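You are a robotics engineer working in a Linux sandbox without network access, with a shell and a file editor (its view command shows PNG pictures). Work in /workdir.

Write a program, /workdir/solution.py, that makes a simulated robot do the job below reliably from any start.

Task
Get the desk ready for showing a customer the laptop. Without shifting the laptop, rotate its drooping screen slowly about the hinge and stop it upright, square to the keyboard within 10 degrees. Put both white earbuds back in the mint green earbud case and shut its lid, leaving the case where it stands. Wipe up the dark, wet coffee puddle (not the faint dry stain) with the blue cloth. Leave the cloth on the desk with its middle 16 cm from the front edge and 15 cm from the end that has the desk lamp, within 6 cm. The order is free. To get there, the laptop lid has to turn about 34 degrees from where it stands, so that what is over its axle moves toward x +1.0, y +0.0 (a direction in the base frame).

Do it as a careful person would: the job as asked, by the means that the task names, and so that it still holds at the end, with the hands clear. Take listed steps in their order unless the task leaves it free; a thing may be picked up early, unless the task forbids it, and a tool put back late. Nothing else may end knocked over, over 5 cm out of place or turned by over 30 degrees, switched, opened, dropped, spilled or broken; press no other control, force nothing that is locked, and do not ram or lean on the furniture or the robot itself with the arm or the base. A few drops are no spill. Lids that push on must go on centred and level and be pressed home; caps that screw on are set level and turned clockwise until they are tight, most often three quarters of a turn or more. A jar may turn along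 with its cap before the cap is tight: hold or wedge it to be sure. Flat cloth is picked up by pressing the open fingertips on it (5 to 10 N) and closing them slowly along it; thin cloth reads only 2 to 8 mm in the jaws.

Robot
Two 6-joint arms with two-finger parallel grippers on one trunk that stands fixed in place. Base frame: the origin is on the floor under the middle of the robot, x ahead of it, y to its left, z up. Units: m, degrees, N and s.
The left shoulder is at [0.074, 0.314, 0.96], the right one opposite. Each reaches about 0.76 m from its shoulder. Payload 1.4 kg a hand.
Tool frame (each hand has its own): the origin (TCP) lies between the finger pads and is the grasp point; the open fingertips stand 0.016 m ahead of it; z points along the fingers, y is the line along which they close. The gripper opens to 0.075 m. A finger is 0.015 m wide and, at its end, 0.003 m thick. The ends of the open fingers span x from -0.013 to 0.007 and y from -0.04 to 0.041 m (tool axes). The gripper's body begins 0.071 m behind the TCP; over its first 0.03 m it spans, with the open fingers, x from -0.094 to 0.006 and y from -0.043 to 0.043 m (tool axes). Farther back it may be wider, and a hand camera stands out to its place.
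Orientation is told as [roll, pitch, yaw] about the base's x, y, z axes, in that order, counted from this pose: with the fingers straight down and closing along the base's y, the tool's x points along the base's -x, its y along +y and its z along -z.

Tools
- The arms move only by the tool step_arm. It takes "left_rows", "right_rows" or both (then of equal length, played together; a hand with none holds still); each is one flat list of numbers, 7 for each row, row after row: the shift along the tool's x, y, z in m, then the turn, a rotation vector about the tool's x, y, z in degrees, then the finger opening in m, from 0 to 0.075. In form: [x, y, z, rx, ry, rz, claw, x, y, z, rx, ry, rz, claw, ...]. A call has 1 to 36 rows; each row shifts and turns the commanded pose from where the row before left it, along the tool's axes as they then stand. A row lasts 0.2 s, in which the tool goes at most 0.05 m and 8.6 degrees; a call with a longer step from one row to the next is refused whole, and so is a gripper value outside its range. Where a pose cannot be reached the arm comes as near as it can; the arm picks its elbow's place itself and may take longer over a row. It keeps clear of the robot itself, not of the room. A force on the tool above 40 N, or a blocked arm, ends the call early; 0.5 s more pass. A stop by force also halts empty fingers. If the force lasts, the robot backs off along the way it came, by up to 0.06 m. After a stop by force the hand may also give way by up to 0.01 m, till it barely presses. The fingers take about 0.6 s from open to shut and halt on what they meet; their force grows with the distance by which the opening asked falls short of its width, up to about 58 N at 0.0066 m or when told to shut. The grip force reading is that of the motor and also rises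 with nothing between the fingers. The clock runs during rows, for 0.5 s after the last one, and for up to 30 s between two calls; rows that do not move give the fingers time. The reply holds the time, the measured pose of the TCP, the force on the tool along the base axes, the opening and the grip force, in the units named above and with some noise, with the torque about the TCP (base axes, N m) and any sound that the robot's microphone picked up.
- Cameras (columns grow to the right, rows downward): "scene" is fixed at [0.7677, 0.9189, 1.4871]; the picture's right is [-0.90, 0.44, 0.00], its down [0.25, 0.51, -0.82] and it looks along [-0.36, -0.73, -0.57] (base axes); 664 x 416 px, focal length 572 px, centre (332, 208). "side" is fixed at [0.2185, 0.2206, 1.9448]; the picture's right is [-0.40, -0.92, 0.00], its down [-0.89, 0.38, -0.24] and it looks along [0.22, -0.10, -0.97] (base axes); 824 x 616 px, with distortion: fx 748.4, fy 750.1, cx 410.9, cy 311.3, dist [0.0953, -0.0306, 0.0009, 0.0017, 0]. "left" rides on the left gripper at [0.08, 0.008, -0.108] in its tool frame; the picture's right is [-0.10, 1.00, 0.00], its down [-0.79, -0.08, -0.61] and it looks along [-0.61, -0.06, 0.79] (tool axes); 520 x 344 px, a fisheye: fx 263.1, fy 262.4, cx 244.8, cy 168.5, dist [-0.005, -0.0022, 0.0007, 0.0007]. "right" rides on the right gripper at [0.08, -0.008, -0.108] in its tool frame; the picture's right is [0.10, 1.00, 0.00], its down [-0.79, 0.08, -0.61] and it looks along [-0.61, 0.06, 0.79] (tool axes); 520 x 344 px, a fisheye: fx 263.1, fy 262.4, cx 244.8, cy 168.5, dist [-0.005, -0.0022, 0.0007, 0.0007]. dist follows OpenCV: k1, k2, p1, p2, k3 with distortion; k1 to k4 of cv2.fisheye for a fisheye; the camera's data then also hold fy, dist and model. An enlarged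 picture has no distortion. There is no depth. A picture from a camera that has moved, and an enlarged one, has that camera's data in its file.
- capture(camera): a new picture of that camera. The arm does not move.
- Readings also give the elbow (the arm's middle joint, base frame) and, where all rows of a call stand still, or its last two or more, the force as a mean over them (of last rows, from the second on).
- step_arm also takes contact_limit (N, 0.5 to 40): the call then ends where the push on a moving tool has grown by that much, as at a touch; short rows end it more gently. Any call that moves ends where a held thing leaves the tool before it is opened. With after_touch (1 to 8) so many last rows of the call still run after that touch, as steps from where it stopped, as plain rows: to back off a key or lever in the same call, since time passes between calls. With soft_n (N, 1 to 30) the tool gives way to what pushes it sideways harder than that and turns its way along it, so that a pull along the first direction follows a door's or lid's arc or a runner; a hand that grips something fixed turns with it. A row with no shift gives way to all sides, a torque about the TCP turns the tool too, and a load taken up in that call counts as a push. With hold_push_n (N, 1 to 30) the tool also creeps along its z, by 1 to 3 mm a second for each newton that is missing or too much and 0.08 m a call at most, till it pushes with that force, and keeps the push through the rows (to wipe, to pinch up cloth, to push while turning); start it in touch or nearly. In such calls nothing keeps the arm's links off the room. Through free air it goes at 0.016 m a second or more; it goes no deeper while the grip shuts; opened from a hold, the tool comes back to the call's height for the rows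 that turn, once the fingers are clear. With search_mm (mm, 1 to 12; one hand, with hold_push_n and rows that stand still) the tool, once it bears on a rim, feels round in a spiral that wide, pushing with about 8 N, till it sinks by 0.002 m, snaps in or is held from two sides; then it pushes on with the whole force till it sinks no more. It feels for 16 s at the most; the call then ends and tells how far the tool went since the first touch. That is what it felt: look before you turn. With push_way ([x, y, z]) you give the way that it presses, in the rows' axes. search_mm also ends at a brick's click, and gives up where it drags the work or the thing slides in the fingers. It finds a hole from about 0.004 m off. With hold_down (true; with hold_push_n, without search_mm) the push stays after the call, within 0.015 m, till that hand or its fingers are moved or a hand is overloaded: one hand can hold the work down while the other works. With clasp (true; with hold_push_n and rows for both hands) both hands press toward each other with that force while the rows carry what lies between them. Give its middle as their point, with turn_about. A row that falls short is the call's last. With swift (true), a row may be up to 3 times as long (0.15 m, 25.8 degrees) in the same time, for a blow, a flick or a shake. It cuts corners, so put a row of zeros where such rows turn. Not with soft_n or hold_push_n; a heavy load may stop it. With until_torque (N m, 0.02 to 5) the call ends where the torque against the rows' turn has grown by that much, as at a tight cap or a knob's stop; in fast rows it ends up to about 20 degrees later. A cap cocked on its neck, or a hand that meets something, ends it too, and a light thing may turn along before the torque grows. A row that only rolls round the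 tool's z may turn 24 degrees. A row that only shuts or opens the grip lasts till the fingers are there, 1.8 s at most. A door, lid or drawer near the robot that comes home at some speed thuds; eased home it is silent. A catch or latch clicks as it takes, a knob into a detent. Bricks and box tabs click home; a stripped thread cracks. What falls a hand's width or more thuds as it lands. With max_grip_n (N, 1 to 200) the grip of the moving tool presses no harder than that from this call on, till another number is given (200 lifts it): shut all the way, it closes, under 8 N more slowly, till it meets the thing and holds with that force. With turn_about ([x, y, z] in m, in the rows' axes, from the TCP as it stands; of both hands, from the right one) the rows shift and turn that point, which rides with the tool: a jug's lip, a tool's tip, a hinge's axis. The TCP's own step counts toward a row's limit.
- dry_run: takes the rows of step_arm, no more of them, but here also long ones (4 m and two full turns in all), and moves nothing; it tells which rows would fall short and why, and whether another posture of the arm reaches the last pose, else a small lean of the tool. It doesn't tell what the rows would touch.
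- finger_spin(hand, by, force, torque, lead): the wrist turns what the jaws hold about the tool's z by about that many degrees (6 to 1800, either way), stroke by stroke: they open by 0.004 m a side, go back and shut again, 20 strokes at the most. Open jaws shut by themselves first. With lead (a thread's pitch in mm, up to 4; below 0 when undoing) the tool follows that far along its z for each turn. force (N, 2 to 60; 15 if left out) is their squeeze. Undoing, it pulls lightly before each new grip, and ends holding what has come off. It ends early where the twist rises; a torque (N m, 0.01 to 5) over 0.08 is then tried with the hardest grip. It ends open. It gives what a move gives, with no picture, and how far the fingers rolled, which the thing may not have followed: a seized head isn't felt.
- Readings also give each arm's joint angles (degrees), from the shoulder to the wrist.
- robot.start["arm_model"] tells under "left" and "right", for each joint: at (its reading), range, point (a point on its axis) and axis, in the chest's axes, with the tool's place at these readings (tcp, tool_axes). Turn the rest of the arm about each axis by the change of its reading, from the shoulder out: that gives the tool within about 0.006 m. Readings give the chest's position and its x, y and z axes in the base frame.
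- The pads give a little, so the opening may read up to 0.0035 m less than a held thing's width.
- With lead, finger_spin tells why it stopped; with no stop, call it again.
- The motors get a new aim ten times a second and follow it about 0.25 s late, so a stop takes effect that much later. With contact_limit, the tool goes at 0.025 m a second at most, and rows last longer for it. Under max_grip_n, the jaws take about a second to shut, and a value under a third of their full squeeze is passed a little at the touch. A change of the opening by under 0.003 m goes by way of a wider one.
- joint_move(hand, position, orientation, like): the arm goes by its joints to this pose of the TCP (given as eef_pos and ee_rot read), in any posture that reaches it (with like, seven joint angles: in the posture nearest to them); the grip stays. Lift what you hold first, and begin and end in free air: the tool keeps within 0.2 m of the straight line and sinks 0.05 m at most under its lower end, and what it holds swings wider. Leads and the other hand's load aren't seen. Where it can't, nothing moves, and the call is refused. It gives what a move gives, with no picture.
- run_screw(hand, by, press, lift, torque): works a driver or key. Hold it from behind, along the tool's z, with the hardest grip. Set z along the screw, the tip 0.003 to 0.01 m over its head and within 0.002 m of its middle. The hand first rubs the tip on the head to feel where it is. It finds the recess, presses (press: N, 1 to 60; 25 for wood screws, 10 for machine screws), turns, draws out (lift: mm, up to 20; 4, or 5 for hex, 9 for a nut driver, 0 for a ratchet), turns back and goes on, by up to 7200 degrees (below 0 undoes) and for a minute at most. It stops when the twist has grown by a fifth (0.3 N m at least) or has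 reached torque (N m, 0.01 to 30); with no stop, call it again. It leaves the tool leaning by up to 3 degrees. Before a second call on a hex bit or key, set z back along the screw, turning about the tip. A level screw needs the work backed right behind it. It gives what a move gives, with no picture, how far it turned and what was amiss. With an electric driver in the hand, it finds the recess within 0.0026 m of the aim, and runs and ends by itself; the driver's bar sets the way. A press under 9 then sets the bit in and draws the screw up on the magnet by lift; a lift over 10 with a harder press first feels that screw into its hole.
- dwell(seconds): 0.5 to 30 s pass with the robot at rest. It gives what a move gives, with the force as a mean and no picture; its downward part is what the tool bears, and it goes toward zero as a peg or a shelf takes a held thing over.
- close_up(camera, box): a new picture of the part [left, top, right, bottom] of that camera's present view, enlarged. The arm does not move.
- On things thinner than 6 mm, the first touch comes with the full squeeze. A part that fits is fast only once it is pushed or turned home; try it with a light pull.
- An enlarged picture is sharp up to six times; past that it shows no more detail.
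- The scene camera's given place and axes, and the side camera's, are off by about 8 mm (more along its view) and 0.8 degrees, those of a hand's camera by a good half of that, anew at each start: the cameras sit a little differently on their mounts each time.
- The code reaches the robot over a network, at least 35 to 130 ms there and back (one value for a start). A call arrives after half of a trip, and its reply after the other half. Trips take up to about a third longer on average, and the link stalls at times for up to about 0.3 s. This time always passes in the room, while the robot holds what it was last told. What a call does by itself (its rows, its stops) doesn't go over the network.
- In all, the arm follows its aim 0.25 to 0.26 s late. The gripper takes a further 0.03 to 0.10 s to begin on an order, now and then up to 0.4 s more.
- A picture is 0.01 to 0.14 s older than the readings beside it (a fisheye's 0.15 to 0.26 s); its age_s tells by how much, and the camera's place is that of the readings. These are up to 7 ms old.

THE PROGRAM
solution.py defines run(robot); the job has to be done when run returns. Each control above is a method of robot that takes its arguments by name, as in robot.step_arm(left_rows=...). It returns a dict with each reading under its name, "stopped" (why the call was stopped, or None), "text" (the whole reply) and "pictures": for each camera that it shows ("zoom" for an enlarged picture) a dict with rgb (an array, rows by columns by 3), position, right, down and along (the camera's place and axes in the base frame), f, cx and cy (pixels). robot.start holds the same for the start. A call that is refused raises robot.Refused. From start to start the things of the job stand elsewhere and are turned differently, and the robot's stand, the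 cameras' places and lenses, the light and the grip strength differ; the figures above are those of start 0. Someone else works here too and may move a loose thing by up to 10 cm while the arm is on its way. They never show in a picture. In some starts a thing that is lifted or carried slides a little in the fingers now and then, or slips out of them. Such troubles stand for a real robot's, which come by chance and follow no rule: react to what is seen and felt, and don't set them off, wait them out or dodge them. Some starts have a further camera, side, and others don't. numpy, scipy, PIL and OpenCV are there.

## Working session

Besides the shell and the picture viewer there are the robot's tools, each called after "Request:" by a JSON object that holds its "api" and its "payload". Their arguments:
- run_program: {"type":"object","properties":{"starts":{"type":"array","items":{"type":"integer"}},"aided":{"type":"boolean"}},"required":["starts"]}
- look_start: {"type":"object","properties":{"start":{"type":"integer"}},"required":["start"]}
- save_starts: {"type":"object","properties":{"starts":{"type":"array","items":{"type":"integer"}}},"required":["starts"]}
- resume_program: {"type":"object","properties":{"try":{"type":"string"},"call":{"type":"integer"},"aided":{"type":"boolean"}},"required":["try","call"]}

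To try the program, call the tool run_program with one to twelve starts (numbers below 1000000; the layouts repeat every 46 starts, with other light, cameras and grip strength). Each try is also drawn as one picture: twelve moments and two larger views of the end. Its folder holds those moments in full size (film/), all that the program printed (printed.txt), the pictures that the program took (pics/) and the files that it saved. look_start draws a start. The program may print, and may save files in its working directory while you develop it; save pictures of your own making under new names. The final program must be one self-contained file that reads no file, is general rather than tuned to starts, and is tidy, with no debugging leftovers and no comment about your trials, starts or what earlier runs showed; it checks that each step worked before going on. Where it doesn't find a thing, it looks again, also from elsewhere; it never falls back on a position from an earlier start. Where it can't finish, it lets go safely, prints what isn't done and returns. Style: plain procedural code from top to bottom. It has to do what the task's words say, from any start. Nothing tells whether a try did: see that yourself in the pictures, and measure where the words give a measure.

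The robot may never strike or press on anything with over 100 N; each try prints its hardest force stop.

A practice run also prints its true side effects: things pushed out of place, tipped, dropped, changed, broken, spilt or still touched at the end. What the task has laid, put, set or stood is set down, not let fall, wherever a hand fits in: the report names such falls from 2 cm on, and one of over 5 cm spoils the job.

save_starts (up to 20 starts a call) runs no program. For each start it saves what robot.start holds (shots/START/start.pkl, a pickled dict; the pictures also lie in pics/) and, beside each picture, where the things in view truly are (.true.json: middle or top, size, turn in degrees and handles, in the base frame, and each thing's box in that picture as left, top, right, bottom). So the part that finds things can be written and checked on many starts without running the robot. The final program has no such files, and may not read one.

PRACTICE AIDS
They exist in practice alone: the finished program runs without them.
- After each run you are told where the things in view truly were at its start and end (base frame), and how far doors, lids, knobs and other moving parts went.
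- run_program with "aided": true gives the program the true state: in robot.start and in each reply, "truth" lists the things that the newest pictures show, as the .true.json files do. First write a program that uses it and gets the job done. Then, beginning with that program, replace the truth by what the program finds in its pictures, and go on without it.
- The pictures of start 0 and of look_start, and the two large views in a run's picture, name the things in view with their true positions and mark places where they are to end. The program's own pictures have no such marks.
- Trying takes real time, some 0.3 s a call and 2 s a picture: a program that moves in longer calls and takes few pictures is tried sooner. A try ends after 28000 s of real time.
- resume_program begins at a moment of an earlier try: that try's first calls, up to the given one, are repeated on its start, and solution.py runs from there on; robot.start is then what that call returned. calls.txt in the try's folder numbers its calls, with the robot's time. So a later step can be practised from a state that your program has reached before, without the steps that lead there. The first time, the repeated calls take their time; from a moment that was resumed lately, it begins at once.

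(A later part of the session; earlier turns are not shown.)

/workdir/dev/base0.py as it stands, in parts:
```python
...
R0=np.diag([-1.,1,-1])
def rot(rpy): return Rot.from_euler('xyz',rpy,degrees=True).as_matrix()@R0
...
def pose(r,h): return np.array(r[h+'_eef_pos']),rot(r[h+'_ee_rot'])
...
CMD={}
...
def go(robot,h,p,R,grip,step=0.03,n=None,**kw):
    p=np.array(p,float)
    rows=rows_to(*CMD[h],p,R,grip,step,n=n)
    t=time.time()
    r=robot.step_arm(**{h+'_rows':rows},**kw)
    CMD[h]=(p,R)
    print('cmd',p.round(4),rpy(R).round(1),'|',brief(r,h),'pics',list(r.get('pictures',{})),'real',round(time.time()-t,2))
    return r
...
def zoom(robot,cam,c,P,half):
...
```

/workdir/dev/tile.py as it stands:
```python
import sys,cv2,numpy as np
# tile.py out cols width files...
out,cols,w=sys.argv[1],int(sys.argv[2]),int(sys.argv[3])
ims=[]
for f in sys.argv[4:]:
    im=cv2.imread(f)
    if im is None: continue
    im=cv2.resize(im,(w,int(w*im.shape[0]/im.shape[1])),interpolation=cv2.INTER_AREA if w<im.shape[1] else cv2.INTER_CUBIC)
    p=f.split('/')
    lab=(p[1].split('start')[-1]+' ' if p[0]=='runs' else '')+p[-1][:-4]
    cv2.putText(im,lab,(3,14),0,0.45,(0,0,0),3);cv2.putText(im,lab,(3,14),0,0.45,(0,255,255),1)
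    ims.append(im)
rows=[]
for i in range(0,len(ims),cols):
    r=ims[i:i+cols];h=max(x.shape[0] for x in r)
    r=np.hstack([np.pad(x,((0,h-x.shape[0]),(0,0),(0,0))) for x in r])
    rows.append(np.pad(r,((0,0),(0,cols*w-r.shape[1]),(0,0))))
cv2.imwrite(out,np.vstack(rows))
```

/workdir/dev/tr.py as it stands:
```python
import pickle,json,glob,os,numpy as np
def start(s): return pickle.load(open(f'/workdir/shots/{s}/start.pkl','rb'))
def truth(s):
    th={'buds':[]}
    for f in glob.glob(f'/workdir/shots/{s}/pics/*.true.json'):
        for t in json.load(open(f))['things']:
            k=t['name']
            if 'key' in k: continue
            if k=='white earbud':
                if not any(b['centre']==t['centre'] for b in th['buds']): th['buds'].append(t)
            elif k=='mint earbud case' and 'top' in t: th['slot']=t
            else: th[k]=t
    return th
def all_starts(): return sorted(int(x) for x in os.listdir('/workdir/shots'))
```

View /workdir/view/a.png

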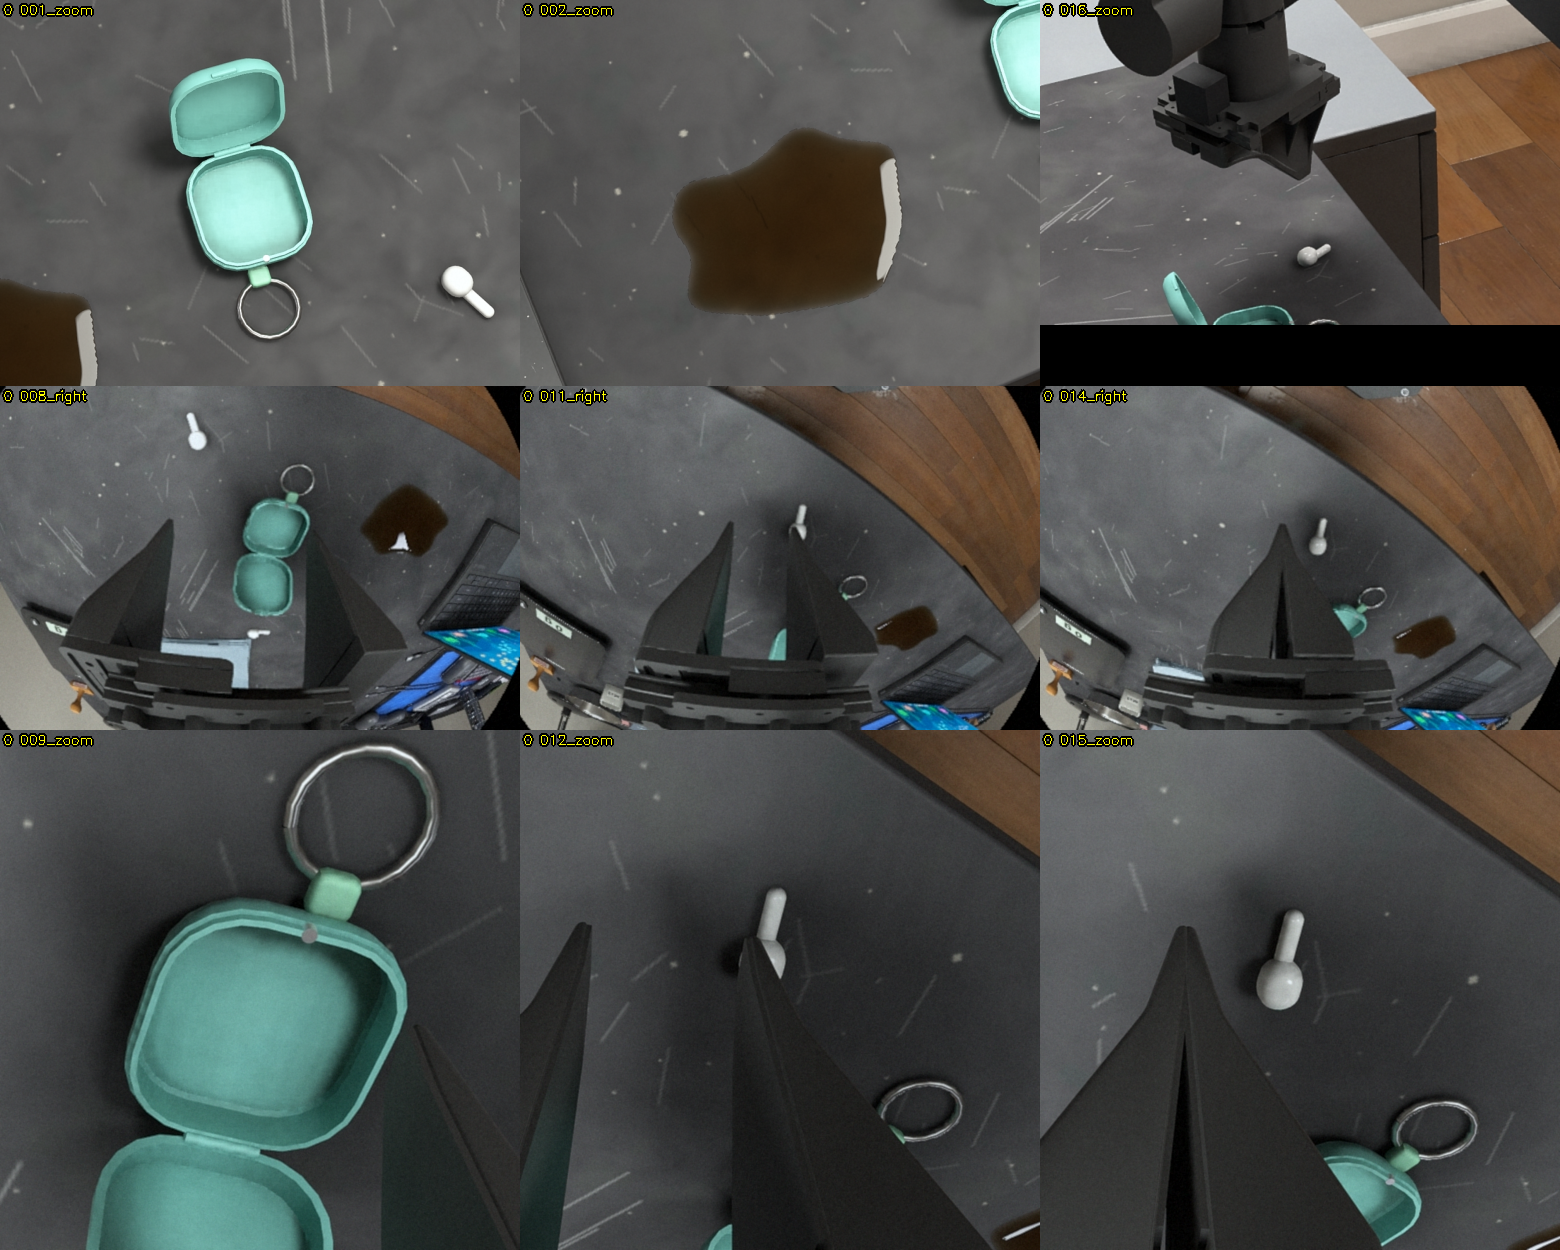

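```bash
cd /workdir; cat > dev/kin0.py <<'E'
from tr import *
from scipy.spatial.transform import Rotation as Rot
np.set_printoptions(precision=4,suppress=True,linewidth=200)
def fk(m,q):
    R=np.eye(3);t=np.zeros(3);pts=[];axs=[]
    for a,p,q0,qi in zip(np.array(m['axis']),np.array(m['point']),m['at'],q):
        pts.append(R@p+t);axs.append(R@a)
        if not a.any(): continue
        Ri=Rot.from_rotvec(a/np.linalg.norm(a)*np.radians(qi-q0)).as_matrix()
        t=R@(p-Ri@p)+t;R=R@Ri
    return R@m['tcp']+t,R@np.array(m['tool_axes']).T,np.array(pts),np.array(axs)
if __name__=='__main__':
  for s in (0,7,10):
    for h in('left','right'):
        m=start(s)['arm_model'][h]
        p,R,pts,axs=fk(m,[0,0,0,90,0,90,0])
        print(s,h,p,R.T.ravel())
        if s==0: print(np.hstack([pts,axs]))
  m=start(0)['arm_model']['right']
  print(fk(m,[14.2, 28.0, 0.0, 82.8, 69.0, 89.6, 14.1])[0]+[0,0,0.96])
E
cd dev; python3 kin0.py
```

```text
0 left [0.5652 0.3    0.2801] [ 0.0001  0.     -1.0001 -0.0001  1.      0.      1.      0.0001  0.0001]
[[ 0.06    0.3    -0.0409  0.      0.     -1.    ]
 [ 0.08    0.2999  0.      0.      0.9999  0.    ]
 [ 0.08    0.2999  0.      0.      0.      0.    ]
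 [ 0.08    0.2999  0.264   0.      0.9999 -0.    ]
 [ 0.3249  0.3     0.324   0.      0.9999 -0.    ]
 [ 0.399   0.3     0.3636 -0.0002  0.      1.    ]
 [ 0.4343  0.3001  0.3241 -1.     -0.0001 -0.0001]]
0 right [ 0.5652 -0.3001  0.28  ] [ 0.      0.0001 -1.      0.0001  1.      0.      1.     -0.0001  0.    ]
[[ 0.06   -0.3    -0.0409  0.      0.      1.    ]
 [ 0.08   -0.3     0.      0.0001  1.      0.    ]
 [ 0.08   -0.3     0.      0.      0.      0.    ]
 [ 0.08   -0.3     0.264   0.0001  1.      0.    ]
 [ 0.325  -0.3     0.324   0.0001  1.      0.    ]
 [ 0.399  -0.3     0.3635 -0.0001  0.     -1.    ]
 [ 0.4343 -0.3001  0.324   1.     -0.0001  0.    ]]
7 left [0.5653 0.2999 0.28  ] [-0.     -0.     -1.      0.0001  1.     -0.      1.     -0.0001 -0.    ]
7 right [ 0.5653 -0.3     0.28  ] [-0.0001  0.0001 -1.     -0.0002  1.      0.0001  1.      0.0002 -0.0001]
10 left [0.5653 0.3    0.2801] [ 0.0001  0.0002 -1.     -0.      1.      0.0001  1.      0.0001  0.0001]
10 right [ 0.5653 -0.3     0.2801] [ 0.  0. -1.  0.  1.  0.  1. -0.  0.]
[ 0.3987 -0.2021  0.9218]
```

```bash
cd /workdir
cat dev/base0.py > solution.py; cat >> solution.py <<'E'
def run(robot):
    s=robot.start
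    for h in('left','right'): CMD[h]=pose(s,h)
    h='left'
    r=go(robot,h,[0.29,0.57,1.1],rot([0,-20,30]),0.075)
    r=go(robot,h,[0.50,0.25,1.25],rot([0,-90,0]),0.03)
    for i in range(3): r=go(robot,h,[0.50,0.25,1.25],rot([0,-90,0]),0.03)
    c=s['pictures']['side']
    zoom(robot,'side',c,[0.45,0.25,1.27],130)
    R=rot([0,-90,0])@Rot.from_euler('z',90,degrees=True).as_matrix()
    r=go(robot,h,[0.50,0.25,1.25],R,0.0)
    zoom(robot,'side',c,[0.42,0.25,1.25],170)
    zoom(robot,'side',c,[0.49,0.25,1.25],68)
    zoom(robot,'scene',s['pictures']['scene'],[0.45,0.25,1.25],130)
    for i in range(4):
        r=go(robot,h,[0.50,0.25,1.23],R,0.0)
        r=go(robot,h,[0.50,0.25,1.25],R,0.0)
    for i in range(6):
        r=go(robot,h,[0.50,0.25+0.001*(i+1),1.25],R,0.0)
    for i in range(6):
        r=go(robot,h,[0.50,0.256-0.001*(i+1),1.25],R,0.0)
    h='right'
    r=go(robot,h,[0.45,-0.25,0.80],rot([0,0,0]),0.0)
    r=go(robot,h,[0.45,-0.25,0.75],rot([0,0,0]),0.0,step=0.004,contact_limit=5)
    print(r['text'][:300])
    for i in range(2):
        r=go(robot,h,[0.45,-0.25,0.75],rot([0,0,0]),0.0)
    for i in range(5):
        r=go(robot,h,[0.45,-0.25,0.75-0.002*(i+1)],rot([0,0,0]),0.0)
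    for i in range(8):
        r=go(robot,h,[0.45,-0.25,0.74+0.003*(i+1)],rot([0,0,0]),0.0)
E
```

```text
(no output)
```

Request:
{"api": "run_program", "payload": {"starts": [0]}}

```text
start 0: the program ran to its end; ended at 43 s after 47 calls; force stops 0; side effects: none; picture: runs/005_start0/film.png
truly, at the start (base frame, m): laptop lid middle [0.555, 0.4, 0.844], turned to 55.9 degrees (shut 0.0, open 115.0); white earbud middle [0.412, -0.053, 0.755], turned -67.0 degrees; mint earbud case top [0.482, 0.02, 0.752], turned -97.0 degrees; white earbud middle [0.633, 0.035, 0.755], turned -179.0 degrees; mint earbud case lid middle [0.526, 0.015, 0.785], turned to 110.5 degrees (shut 0.0, open 125.0); folded blue wiping cloth middle [0.74, -0.035, 0.753], its own corners [[0.653, 0.029, 0.751], [0.653, 0.022, 0.753], [0.657, 0.024, 0.754], [0.661, 0.027, 0.756]], 27% lying open; desk front corner top [0.5, -0.1, 0.75], turned -90.0 degrees; laptop control key middle [0.502, 0.512, 0.765], slid to -0.0 (shut 0.0, open 0.001); laptop fn key middle [0.502, 0.495, 0.765], slid to -0.0 (shut 0.0, open 0.001); laptop sys key middle [0.502, 0.478, 0.765], slid to -0.0 (shut 0.0, open 0.001); laptop alt key middle [0.502, 0.462, 0.765], slid to -0.0 (shut 0.0, open 0.001); laptop shift key middle [0.519, 0.504, 0.765], slid to -0.0 (shut 0.0, open 0.001); laptop z key middle [0.519, 0.478, 0.765], slid to -0.0 (shut 0.0, open 0.001); laptop x key middle [0.519, 0.462, 0.765], slid to -0.0 (shut 0.0, open 0.001); laptop caps key middle [0.537, 0.508, 0.765], slid to -0.0 (shut 0.0, open 0.001); laptop a key middle [0.537, 0.486, 0.765], slid to -0.0 (shut 0.0, open 0.001)
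truly, at the end (base frame, m): laptop lid middle [0.555, 0.4, 0.844], turned to 55.9 degrees (shut 0.0, open 115.0); white earbud middle [0.412, -0.053, 0.755], turned -67.0 degrees; mint earbud case top [0.482, 0.02, 0.752], turned -97.0 degrees; white earbud middle [0.633, 0.035, 0.755], turned -179.0 degrees; mint earbud case lid middle [0.526, 0.015, 0.785], turned to 110.5 degrees (shut 0.0, open 125.0); folded blue wiping cloth middle [0.74, -0.035, 0.753], its own corners [[0.653, 0.029, 0.751], [0.653, 0.022, 0.753], [0.657, 0.024, 0.754], [0.661, 0.027, 0.756]], 27% lying open; desk front corner top [0.5, -0.1, 0.75], turned -90.0 degrees; kitchen scale tare button middle [0.683, -0.299, 0.769], slid to -0.0 (shut 0.0, open 0.002); mint earbud case middle [0.478, 0.02, 0.757], turned -97.0 degrees; earbud case ring middle [0.439, 0.029, 0.752], turned to -0.0 degrees (shut 0.0, open 100.0); kitchen scale middle [0.775, -0.255, 0.759], turned -97.0 degrees
truly, parts that move: laptop lid turns from 0 (shut) to 115 (open) degrees: 55.9 at the start, 55.9 to 55.9 on the way, 55.9 at the end; mint earbud case lid turns from 0 (shut) to 125 (open) degrees: 110.5 at the start, 110.5 to 110.5 on the way, 110.5 at the end; laptop control key slides from 0 (shut) to 1 (open) mm: -0 at the start, -0 to -0 on the way, -0 at the end; laptop fn key slides from 0 (shut) to 1 (open) mm: -0 at the start, -0 to -0 on the way, -0 at the end; laptop sys key slides from 0 (shut) to 1 (open) mm: -0 at the start, -0 to -0 on the way, -0 at the end; laptop alt key slides from 0 (shut) to 1 (open) mm: -0 at the start, -0 to -0 on the way, -0 at the end; laptop shift key slides from 0 (shut) to 1 (open) mm: -0 at the start, -0 to -0 on the way, -0 at the end; laptop z key slides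 from 0 (shut) to 1 (open) mm: -0 at the start, -0 to -0 on the way, -0 at the end
0.0
left_grip_force: 40.2
left_joint angles: [18.8, -12.2, 0.0, 109.0, -6.7, 108.6, -89.7]
left_elbow: [0.026, 0.3111, 1.2178]

cmd [ 0.45 -0.25  0.75] [0. 0. 0.] | t=32.4 pos=[0.4525, -0.2502, 0.7659] rot=[0.3, -0.5, 0.1] F=[-0.2, 0.0, 0.6] w=0.0 gf=43.6 stop=None pics [] real 1.06
cmd [ 0.45 -0.25  0.75] [0. 0. 0.] | t=33.2 pos=[0.4525, -0.2502, 0.7659] rot=[0.3, -0.5, 0.1] F=[0.4, -0.6, -0.1] w=0.0 gf=43.4 stop=None pics [] real 0.73
cmd [ 0.45  -0.25   0.748] [0. 0. 0.] | t=34.0 pos=[0.4527, -0.2503, 0.7657] rot=[0.3, -0.5, 0.1] F=[-0.4, 0.1, 1.0] w=0.0 gf=43.7 stop=None pics [] real 0.73
cmd [ 0.45  -0.25   0.746] [0. 0. 0.] | t=34.7 pos=[0.4528, -0.2503, 0.7656] rot=[0.3, -0.6, 0.1] F=[-1.5, -1.1, 3.0] w=0.0 gf=44.1 stop=None pics [] real 1.19
cmd [ 0.45  -0.25   0.744] [0. 0. 0.] | t=35.5 pos=[0.4529, -0.2503, 0.7655] rot=[0.3, -0.6, 0.1] F=[-2.2, -0.5, 3.2] w=0.0 gf=43.6 stop=None pics [] real 0.74
cmd [ 0.45  -0.25   0.742] [0. 0. 0.] | t=36.3 pos=[0.4531, -0.2503, 0.7656] rot=[0.3, -0.6, 0.1] F=[-2.1, 0.3, 3.3] w=0.0 gf=43.8 stop=None pics [] real 0.8
cmd [ 0.45 -0.25  0.74] [0. 0. 0.] | t=37.0 pos=[0.4531, -0.2504, 0.7655] rot=[0.3, -0.6, 0.1] F=[-3.4, -1.5, 4.6] w=0.0 gf=43.9 stop=None pics [] real 0.87
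cmd [ 0.45  -0.25   0.743] [0. 0. 0.] | t=37.8 pos=[0.453, -0.251, 0.7655] rot=[0.3, -0.6, 0.1] F=[1.8, 0.0, 2.5] w=0.0 gf=43.5 stop=None pics [] real 0.77
cmd [ 0.45  -0.25   0.746] [0. 0. 0.] | t=38.6 pos=[0.4529, -0.2502, 0.7655] rot=[0.3, -0.5, 0.1] F=[-0.2, 0.0, 1.9] w=0.0 gf=43.8 stop=None pics [] real 0.85
cmd [ 0.45  -0.25   0.749] [0. 0. 0.] | t=39.4 pos=[0.4522, -0.2504, 0.7658] rot=[0.3, -0.4, 0.1] F=[-1.3, 0.3, 1.5] w=0.0 gf=44.0 stop=None pics [] real 0.77
cmd [ 0.45  -0.25   0.752] [0. 0. 0.] | t=40.1 pos=[0.451, -0.2502, 0.7664] rot=[0.2, -0.1, 0.2] F=[-1.0, 0.0, -0.8] w=0.0 gf=44.1 stop=None pics [] real 1.29
cmd [ 0.45  -0.25   0.755] [0. 0. 0.] | t=40.9 pos=[0.4487, -0.251, 0.767] rot=[0.2, 0.5, 0.1] F=[-0.8, -0.3, -1.0] w=0.0 gf=43.1 stop=None pics [] real 0.72
cmd [ 0.45  -0.25   0.758] [0. 0. 0.] | t=41.6 pos=[0.448, -0.2505, 0.7676] rot=[0.1, 0.6, 0.2] F=[2.8, 0.0, -2.1] w=0.0 gf=44.0 stop=None pics [] real 0.77
cmd [ 0.45  -0.25   0.761] [0. 0. 0.] | t=42.4 pos=[0.4462, -0.2507, 0.7696] rot=[0.1, 1.0, 0.2] F=[-0.1, 0.1, -1.3] w=0.0 gf=43.9 stop=None pics [] real 0.79
cmd [ 0.45  -0.25   0.764] [0. 0. 0.] | t=43.2 pos=[0.4458, -0.2506, 0.7726] rot=[0.1, 1.0, 0.2] F=[0.6, 0.1, -2.1] w=0.0 gf=43.5 stop=None pics [] real 0.76
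```

```bash
cd /workdir; grep '^cmd' runs/005_start0/printed.txt | cut -c1-140 | sed 's/ w=.*stop/ stop/' | head -29; P=runs/005_start0/pics; python3 dev/tile.py view/a.png 2 824 $P/*zoom.png; cat $P/*zoom.json
```

```text
cmd [0.29 0.57 1.1 ] [  0. -20.  30.] | t=2.2 pos=[0.2915, 0.5694, 1.0954] rot=[0.4, -19.8, 29.6] F=[-2.4, -4.6, -5.7] stop=
cmd [0.5  0.25 1.25] [  0. -90.   0.] | t=5.7 pos=[0.4976, 0.2493, 1.2541] rot=[-113.8, -89.8, 113.7] F=[3.2, 0.8, 4.8] stop
cmd [0.5  0.25 1.25] [  0. -90.   0.] | t=6.5 pos=[0.4976, 0.2493, 1.2539] rot=[-107.0, -89.9, 106.8] F=[-0.1, 0.5, 2.5] w=0.0303 gf=0.0 sto
cmd [0.5  0.25 1.25] [  0. -90.   0.] | t=7.2 pos=[0.4976, 0.2492, 1.2539] rot=[-104.9, -89.9, 104.7] F=[0.1, 1.1, 1.8] stop
cmd [0.5  0.25 1.25] [  0. -90.   0.] | t=8.0 pos=[0.4976, 0.2492, 1.2538] rot=[-102.8, -89.9, 102.7] F=[0.4, 0.8, 2.3] stop
cmd [0.5  0.25 1.25] [ 90.   0. -90.] | t=11.4 pos=[0.5004, 0.2509, 1.25] rot=[89.9, -0.2, -89.9] F=[2.1, -1.2, -0.7] stop=Non
cmd [0.5  0.25 1.23] [ 90.   0. -90.] | t=12.4 pos=[0.501, 0.2499, 1.2263] rot=[89.4, -0.1, -90.0] F=[2.6, -0.5, 1.7] stop=Non
cmd [0.5  0.25 1.25] [ 90.   0. -90.] | t=13.1 pos=[0.4999, 0.2499, 1.2463] rot=[89.9, -0.2, -90.0] F=[-2.5, 1.4, -3.9] stop=N
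cmd [0.5  0.25 1.23] [ 90.   0. -90.] | t=13.9 pos=[0.5012, 0.25, 1.2289] rot=[89.7, -0.2, -90.0] F=[3.2, -1.1, 2.8] stop=None
cmd [0.5  0.25 1.25] [ 90.   0. -90.] | t=14.7 pos=[0.4999, 0.2509, 1.2462] rot=[89.8, -0.2, -89.9] F=[-3.3, 0.8, -3.7] stop=N
cmd [0.5  0.25 1.23] [ 90.   0. -90.] | t=15.4 pos=[0.5011, 0.2507, 1.2265] rot=[89.3, 0.0, -89.9] F=[3.5, -1.1, 2.4] stop=Non
cmd [0.5  0.25 1.25] [ 90.   0. -90.] | t=16.2 pos=[0.4998, 0.2502, 1.2442] rot=[89.6, -0.1, -90.0] F=[-0.2, 0.3, -3.9] stop=N
cmd [0.5  0.25 1.23] [ 90.   0. -90.] | t=17.0 pos=[0.5006, 0.2502, 1.2286] rot=[89.6, -0.1, -90.0] F=[5.0, -2.1, 4.1] stop=No
cmd [0.5  0.25 1.25] [ 90.   0. -90.] | t=17.8 pos=[0.4997, 0.2504, 1.2472] rot=[90.0, -0.3, -90.0] F=[-3.2, 1.7, -5.4] stop=N
cmd [0.5   0.251 1.25 ] [ 90.   0. -90.] | t=18.5 pos=[0.5, 0.2515, 1.2473] rot=[90.0, -0.3, -89.9] F=[-1.7, -0.5, -2.5] stop=
cmd [0.5   0.252 1.25 ] [ 90.   0. -90.] | t=19.3 pos=[0.5001, 0.2517, 1.2473] rot=[90.0, -0.3, -90.0] F=[-0.8, -0.3, -2.1] w=0.0 gf=39.7 st
cmd [0.5   0.253 1.25 ] [ 90.   0. -90.] | t=20.1 pos=[0.5001, 0.2517, 1.2474] rot=[90.0, -0.3, -90.0] F=[-1.2, 0.1, -2.2] w=0.0 gf=40.1 sto
cmd [0.5   0.254 1.25 ] [ 90.   0. -90.] | t=20.8 pos=[0.5006, 0.2531, 1.2476] rot=[90.0, -0.2, -90.0] F=[-1.0, -0.4, -1.5] w=0.0 gf=39.9 st
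cmd [0.5   0.255 1.25 ] [ 90.   0. -90.] | t=21.6 pos=[0.5007, 0.2535, 1.2477] rot=[90.0, -0.2, -90.0] F=[0.2, -0.9, -1.0] w=0.0 gf=39.8 sto
cmd [0.5   0.256 1.25 ] [ 90.   0. -90.] | t=22.4 pos=[0.5008, 0.2541, 1.2476] rot=[90.0, -0.2, -90.0] F=[-0.9, -0.4, -1.2] w=0.0 gf=39.2 st
cmd [0.5   0.255 1.25 ] [ 90.   0. -90.] | t=23.1 pos=[0.5007, 0.2541, 1.2477] rot=[90.0, -0.2, -90.0] F=[-0.2, -0.3, -1.2] w=0.0 gf=39.8 st
cmd [0.5   0.254 1.25 ] [ 90.   0. -90.] | t=23.9 pos=[0.5007, 0.2537, 1.2477] rot=[90.0, -0.3, -90.0] F=[-1.2, 0.2, -2.2] w=0.0 gf=39.8 sto
cmd [0.5   0.253 1.25 ] [ 90.   0. -90.] | t=24.7 pos=[0.5007, 0.2529, 1.2476] rot=[90.0, -0.2, -90.1] F=[-0.6, -0.2, -2.0] w=0.0 gf=39.8 st
cmd [0.5   0.252 1.25 ] [ 90.   0. -90.] | t=25.4 pos=[0.5003, 0.2521, 1.2478] rot=[90.0, -0.3, -90.1] F=[-0.5, 0.2, -2.7] w=0.0 gf=40.3 sto
cmd [0.5   0.251 1.25 ] [ 90.   0. -90.] | t=26.2 pos=[0.5, 0.2513, 1.2479] rot=[89.9, -0.2, -90.2] F=[-1.3, 1.2, -3.1] stop=N
cmd [0.5  0.25 1.25] [ 90.   0. -90.] | t=26.9 pos=[0.4998, 0.2503, 1.2479] rot=[89.9, -0.2, -90.2] F=[-0.6, 1.0, -1.3] stop=N
cmd [ 0.45 -0.25  0.8 ] [0. 0. 0.] | t=28.5 pos=[0.4482, -0.251, 0.8044] rot=[0.2, 0.1, 0.2] F=[-8.3, -1.4, 1.2] stop=None pic
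cmd [ 0.45 -0.25  0.75] [0. 0. 0.] | t=31.7 pos=[0.4531, -0.2505, 0.7657] rot=[0.3, -0.6, 0.1] F=[3.4, 0.0, 0.2] stopped 
cmd [ 0.45 -0.25  0.75] [0. 0. 0.] | t=32.4 pos=[0.4525, -0.2502, 0.7659] rot=[0.3, -0.5, 0.1] F=[-0.2, 0.0, 0.6] stop=None pi
{"position": [0.2185, 0.2206, 1.9448], "right": [-0.395, -0.9187, 0.0], "down": [-0.8917, 0.3834, -0.2404], "along": [0.2209, -0.095, -0.9707], "f": 2363.7, "cx": 809.0, "cy": 418.9, "age_s": 0.036}{"position": [0.2185, 0.2206, 1.9448], "right": [-0.395, -0.9187, 0.0], "down": [-0.8917, 0.3834, -0.2404], "along": [0.2209, -0.095, -0.9707], "f": 1817.4, "cx": 680.0, "cy": 312.2, "age_s": 0.038}{"position": [0.2185, 0.2206, 1.9448], "right": [-0.395, -0.9187, 0.0], "down": [-0.8917, 0.3834, -0.2404], "along": [0.2209, -0.095, -0.9707], "f": 4519.1, "cx": 1240.7, "cy": 704.9, "age_s": 0.018}{"position": [0.7677, 0.9189, 1.4871], "right": [-0.896, 0.444, 0.0], "down": [0.2542, 0.513, -0.8199], "along": [-0.364, -0.7346, -0.5725], "f": 1459.5, "cx": 357.5, "cy": 531.2, "age_s": 0.045}
```

View /workdir/view/a.png

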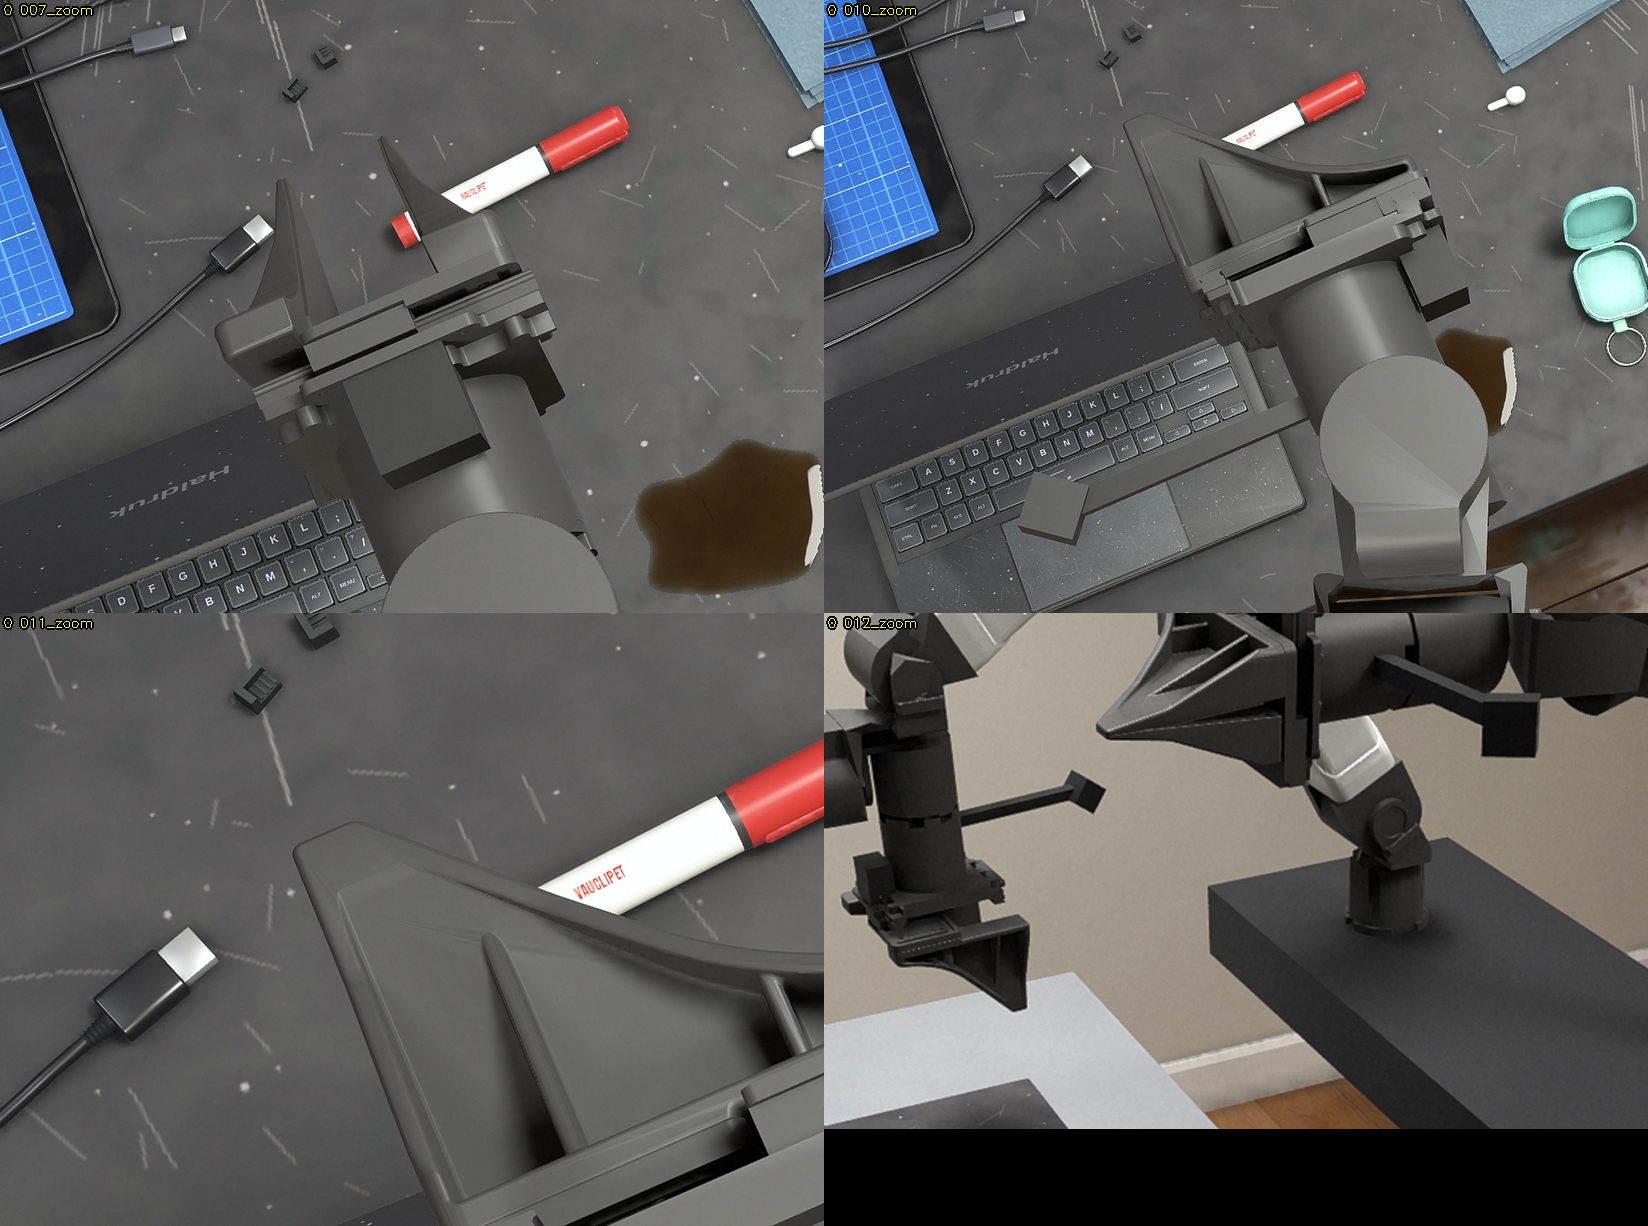

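```bash
cd /workdir
cat > dev/cam.py <<'E'
import json,numpy as np,cv2
np.set_printoptions(precision=4,suppress=True,linewidth=200)
def load(path):
    c=json.load(open(path[:-4]+'.json'))
    for k in('position','right','down','along'): c[k]=np.array(c[k])
    c['rgb']=cv2.imread(path)[:,:,::-1].copy()
    return c
def axes(c): return np.stack([c['right'],c['down'],c['along']],1)
def project(c,P):
    X=(np.asarray(P,float)-c['position'])@axes(c)
    x,y,z=X[...,0],X[...,1],X[...,2]
    k=c.get('dist')
    if c.get('model')=='fisheye':
        r=np.hypot(x,y)+1e-12;t=np.arctan2(r,z);t2=t*t
        s=t*(1+t2*(k[0]+t2*(k[1]+t2*(k[2]+t2*k[3]))))/r
        a,b=x*s,y*s;bad=t>1.15
    else:
        bad=z<1e-3;z=np.where(bad,1,z);a,b=x/z,y/z
        if k is not None:
            r2=a*a+b*b;bad=bad|(r2>1.2);g=1+r2*(k[0]+r2*(k[1]+r2*k[4]))
            a,b=a*g+2*k[2]*a*b+k[3]*(r2+2*a*a),b*g+k[2]*(r2+2*b*b)+2*k[3]*a*b
    uv=np.stack([c['f']*a+c['cx'],c.get('fy',c['f'])*b+c['cy']],-1)
    return np.where(bad[...,None],-1e4,uv)
def rays_cam(c,uv):
    uv=np.asarray(uv,float).reshape(-1,1,2)
    K=np.array([[c['f'],0,c['cx']],[0,c.get('fy',c['f']),c['cy']],[0,0,1.]])
    if c.get('model')=='fisheye': n=cv2.fisheye.undistortPoints(uv,K,np.array(c['dist'],float))
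    else: n=cv2.undistortPoints(uv,K,np.array(c.get('dist',[0]*5),float))
    d=np.c_[n[:,0],np.ones(len(n))]
    return d/np.linalg.norm(d,axis=1,keepdims=True)
def rays(c,uv): return rays_cam(c,uv)@axes(c).T
def on_plane(c,uv,z):
    d=rays(c,uv);return c['position']+d*((z-c['position'][2])/d[:,2:])
def ortho(c,x0,x1,y0,y1,res,z=0.75):
    # row = decreasing x, col = decreasing y
    xs=np.arange(x1,x0,-res);ys=np.arange(y1,y0,-res)
    G=np.stack(np.broadcast_arrays(xs[:,None],ys[None,:],z),-1)
    uv=project(c,G).astype(np.float32)
    H,W=c['rgb'].shape[:2]
    ok=(uv[...,0]>=0)&(uv[...,0]<=W-1)&(uv[...,1]>=0)&(uv[...,1]<=H-1)
    return cv2.remap(c['rgb'],uv[...,0],uv[...,1],cv2.INTER_CUBIC),ok,G,uv
E
cat > dev/o1.py <<'E'
from cam import *
P='/workdir/runs/004_start0/pics/'
ims=[ortho(load(P+f+'.png'),0.3,0.8,-0.25,0.3,0.001)[0] for f in('000_side','000_scene','008_right','011_right')]
for im in ims:
    for p in [(0.412,-0.053),(0.633,0.035),(0.482,0.02),(0.653,0.029),(0.679,-0.12)]:
        cv2.drawMarker(im,(int((0.3-p[1])*1000),int((0.8-p[0])*1000)),(255,0,0),0,8)
    cv2.line(im,(0,440),(550,440),(255,0,0))
cv2.imwrite('/workdir/view/a.png',np.vstack([np.hstack(ims[:2]),np.hstack(ims[2:])])[:,:,::-1])
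E
cd dev; python3 o1.py
```

```text
(no output)
```

View /workdir/view/a.png

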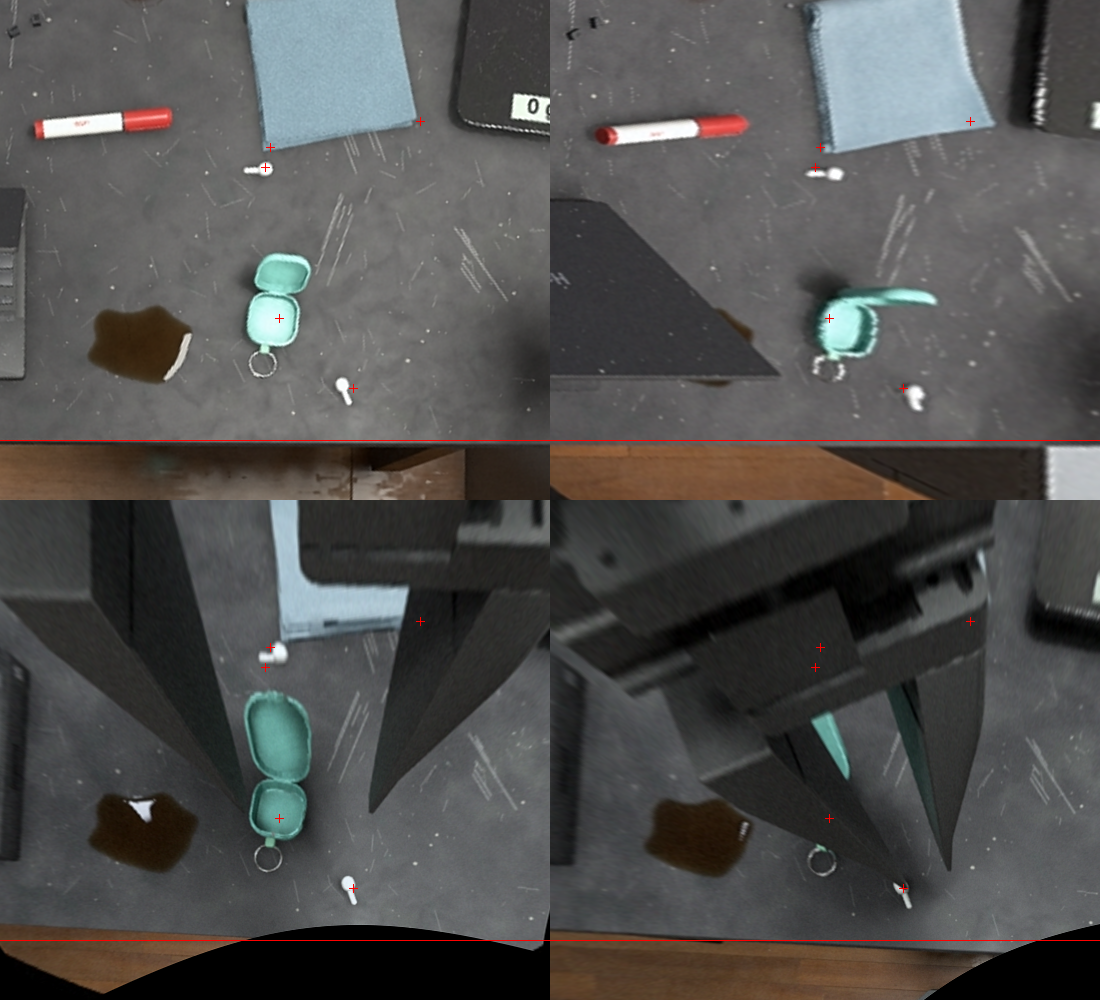

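```bash
cd /workdir; cat >> dev/base0.py <<'E'
def tilted(az,tilt,lean=0):
    return Rot.from_euler('z',az,degrees=True).as_matrix()@Rot.from_euler('y',-tilt,degrees=True).as_matrix()@Rot.from_euler('x',lean,degrees=True).as_matrix()@R0
E
cat dev/base0.py > solution.py; cat >> solution.py <<'E'
def run(robot):
    s=robot.start
    for h in('left','right'): CMD[h]=pose(s,h)
    T={}
    for t in s['truth']: T.setdefault(t['name'],[]).append(t)
    o=np.array(T['desk front corner'][0]['top'])+[-0.14,-0.27,0]
    log=[]
    c=s['pictures']['side']
    for dx in (0.07,0.25):
        for dy in (0.12,0.32,0.52):
            zoom(robot,'side',c,o+[dx,dy,0],110)
    def snap(h,p,R,g=0.04,n=None):
        go(robot,h,p,R,g,n=n)
        r=robot.dwell(seconds=0.5)
        c=robot.capture(camera=h)['pictures'][h]
        log.append((h,{k:v for k,v in r.items() if k not in('pictures','truth','text')},c))
    h='right'
    for p,R in [([0.43,-0.2,0.90],tilted(0,0)),([0.43,-0.2,0.83],tilted(0,0)),([0.43,-0.2,0.79],tilted(0,0)),([0.45,-0.2,0.79],tilted(0,0)),([0.43,-0.2,0.79],tilted(0,0)),
                ([0.43,-0.2,0.80],tilted(60,0)),([0.43,-0.2,0.80],tilted(-60,0)),([0.55,-0.15,0.87],tilted(15,25)),([0.55,-0.15,0.80],tilted(15,25)),([0.57,-0.15,0.80],tilted(15,25)),([0.55,-0.15,0.80],tilted(15,25)),
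                ([0.60,-0.10,0.87],tilted(20,35)),([0.60,-0.10,0.80],tilted(20,35)),([0.55,-0.12,0.87],tilted(-30,35)),([0.55,-0.12,0.81],tilted(-30,35))]:
        snap(h,p,R)
    go(robot,h,[0.40,-0.3,0.9],tilted(0,0),0.04)
    h='left'
    go(robot,h,[0.29,0.55,1.03],tilted(0,0),0.04)
    go(robot,h,[0.33,0.15,1.03],tilted(-20,10),0.04)
    for p,R in [([0.45,0.12,0.90],tilted(-20,10)),([0.45,0.12,0.83],tilted(-20,10)),([0.45,0.12,0.80],tilted(-20,10)),([0.55,0.12,0.87],tilted(-20,25)),([0.55,0.12,0.80],tilted(-20,25)),([0.60,0.11,0.87],tilted(-20,35)),([0.60,0.11,0.81],tilted(-20,35)),([0.55,0.12,0.87],tilted(20,30)),([0.55,0.12,0.81],tilted(20,30))]:
        snap(h,p,R)
    pickle.dump(log,open('log.pkl','wb'))
E
```

```text
(no output)
```

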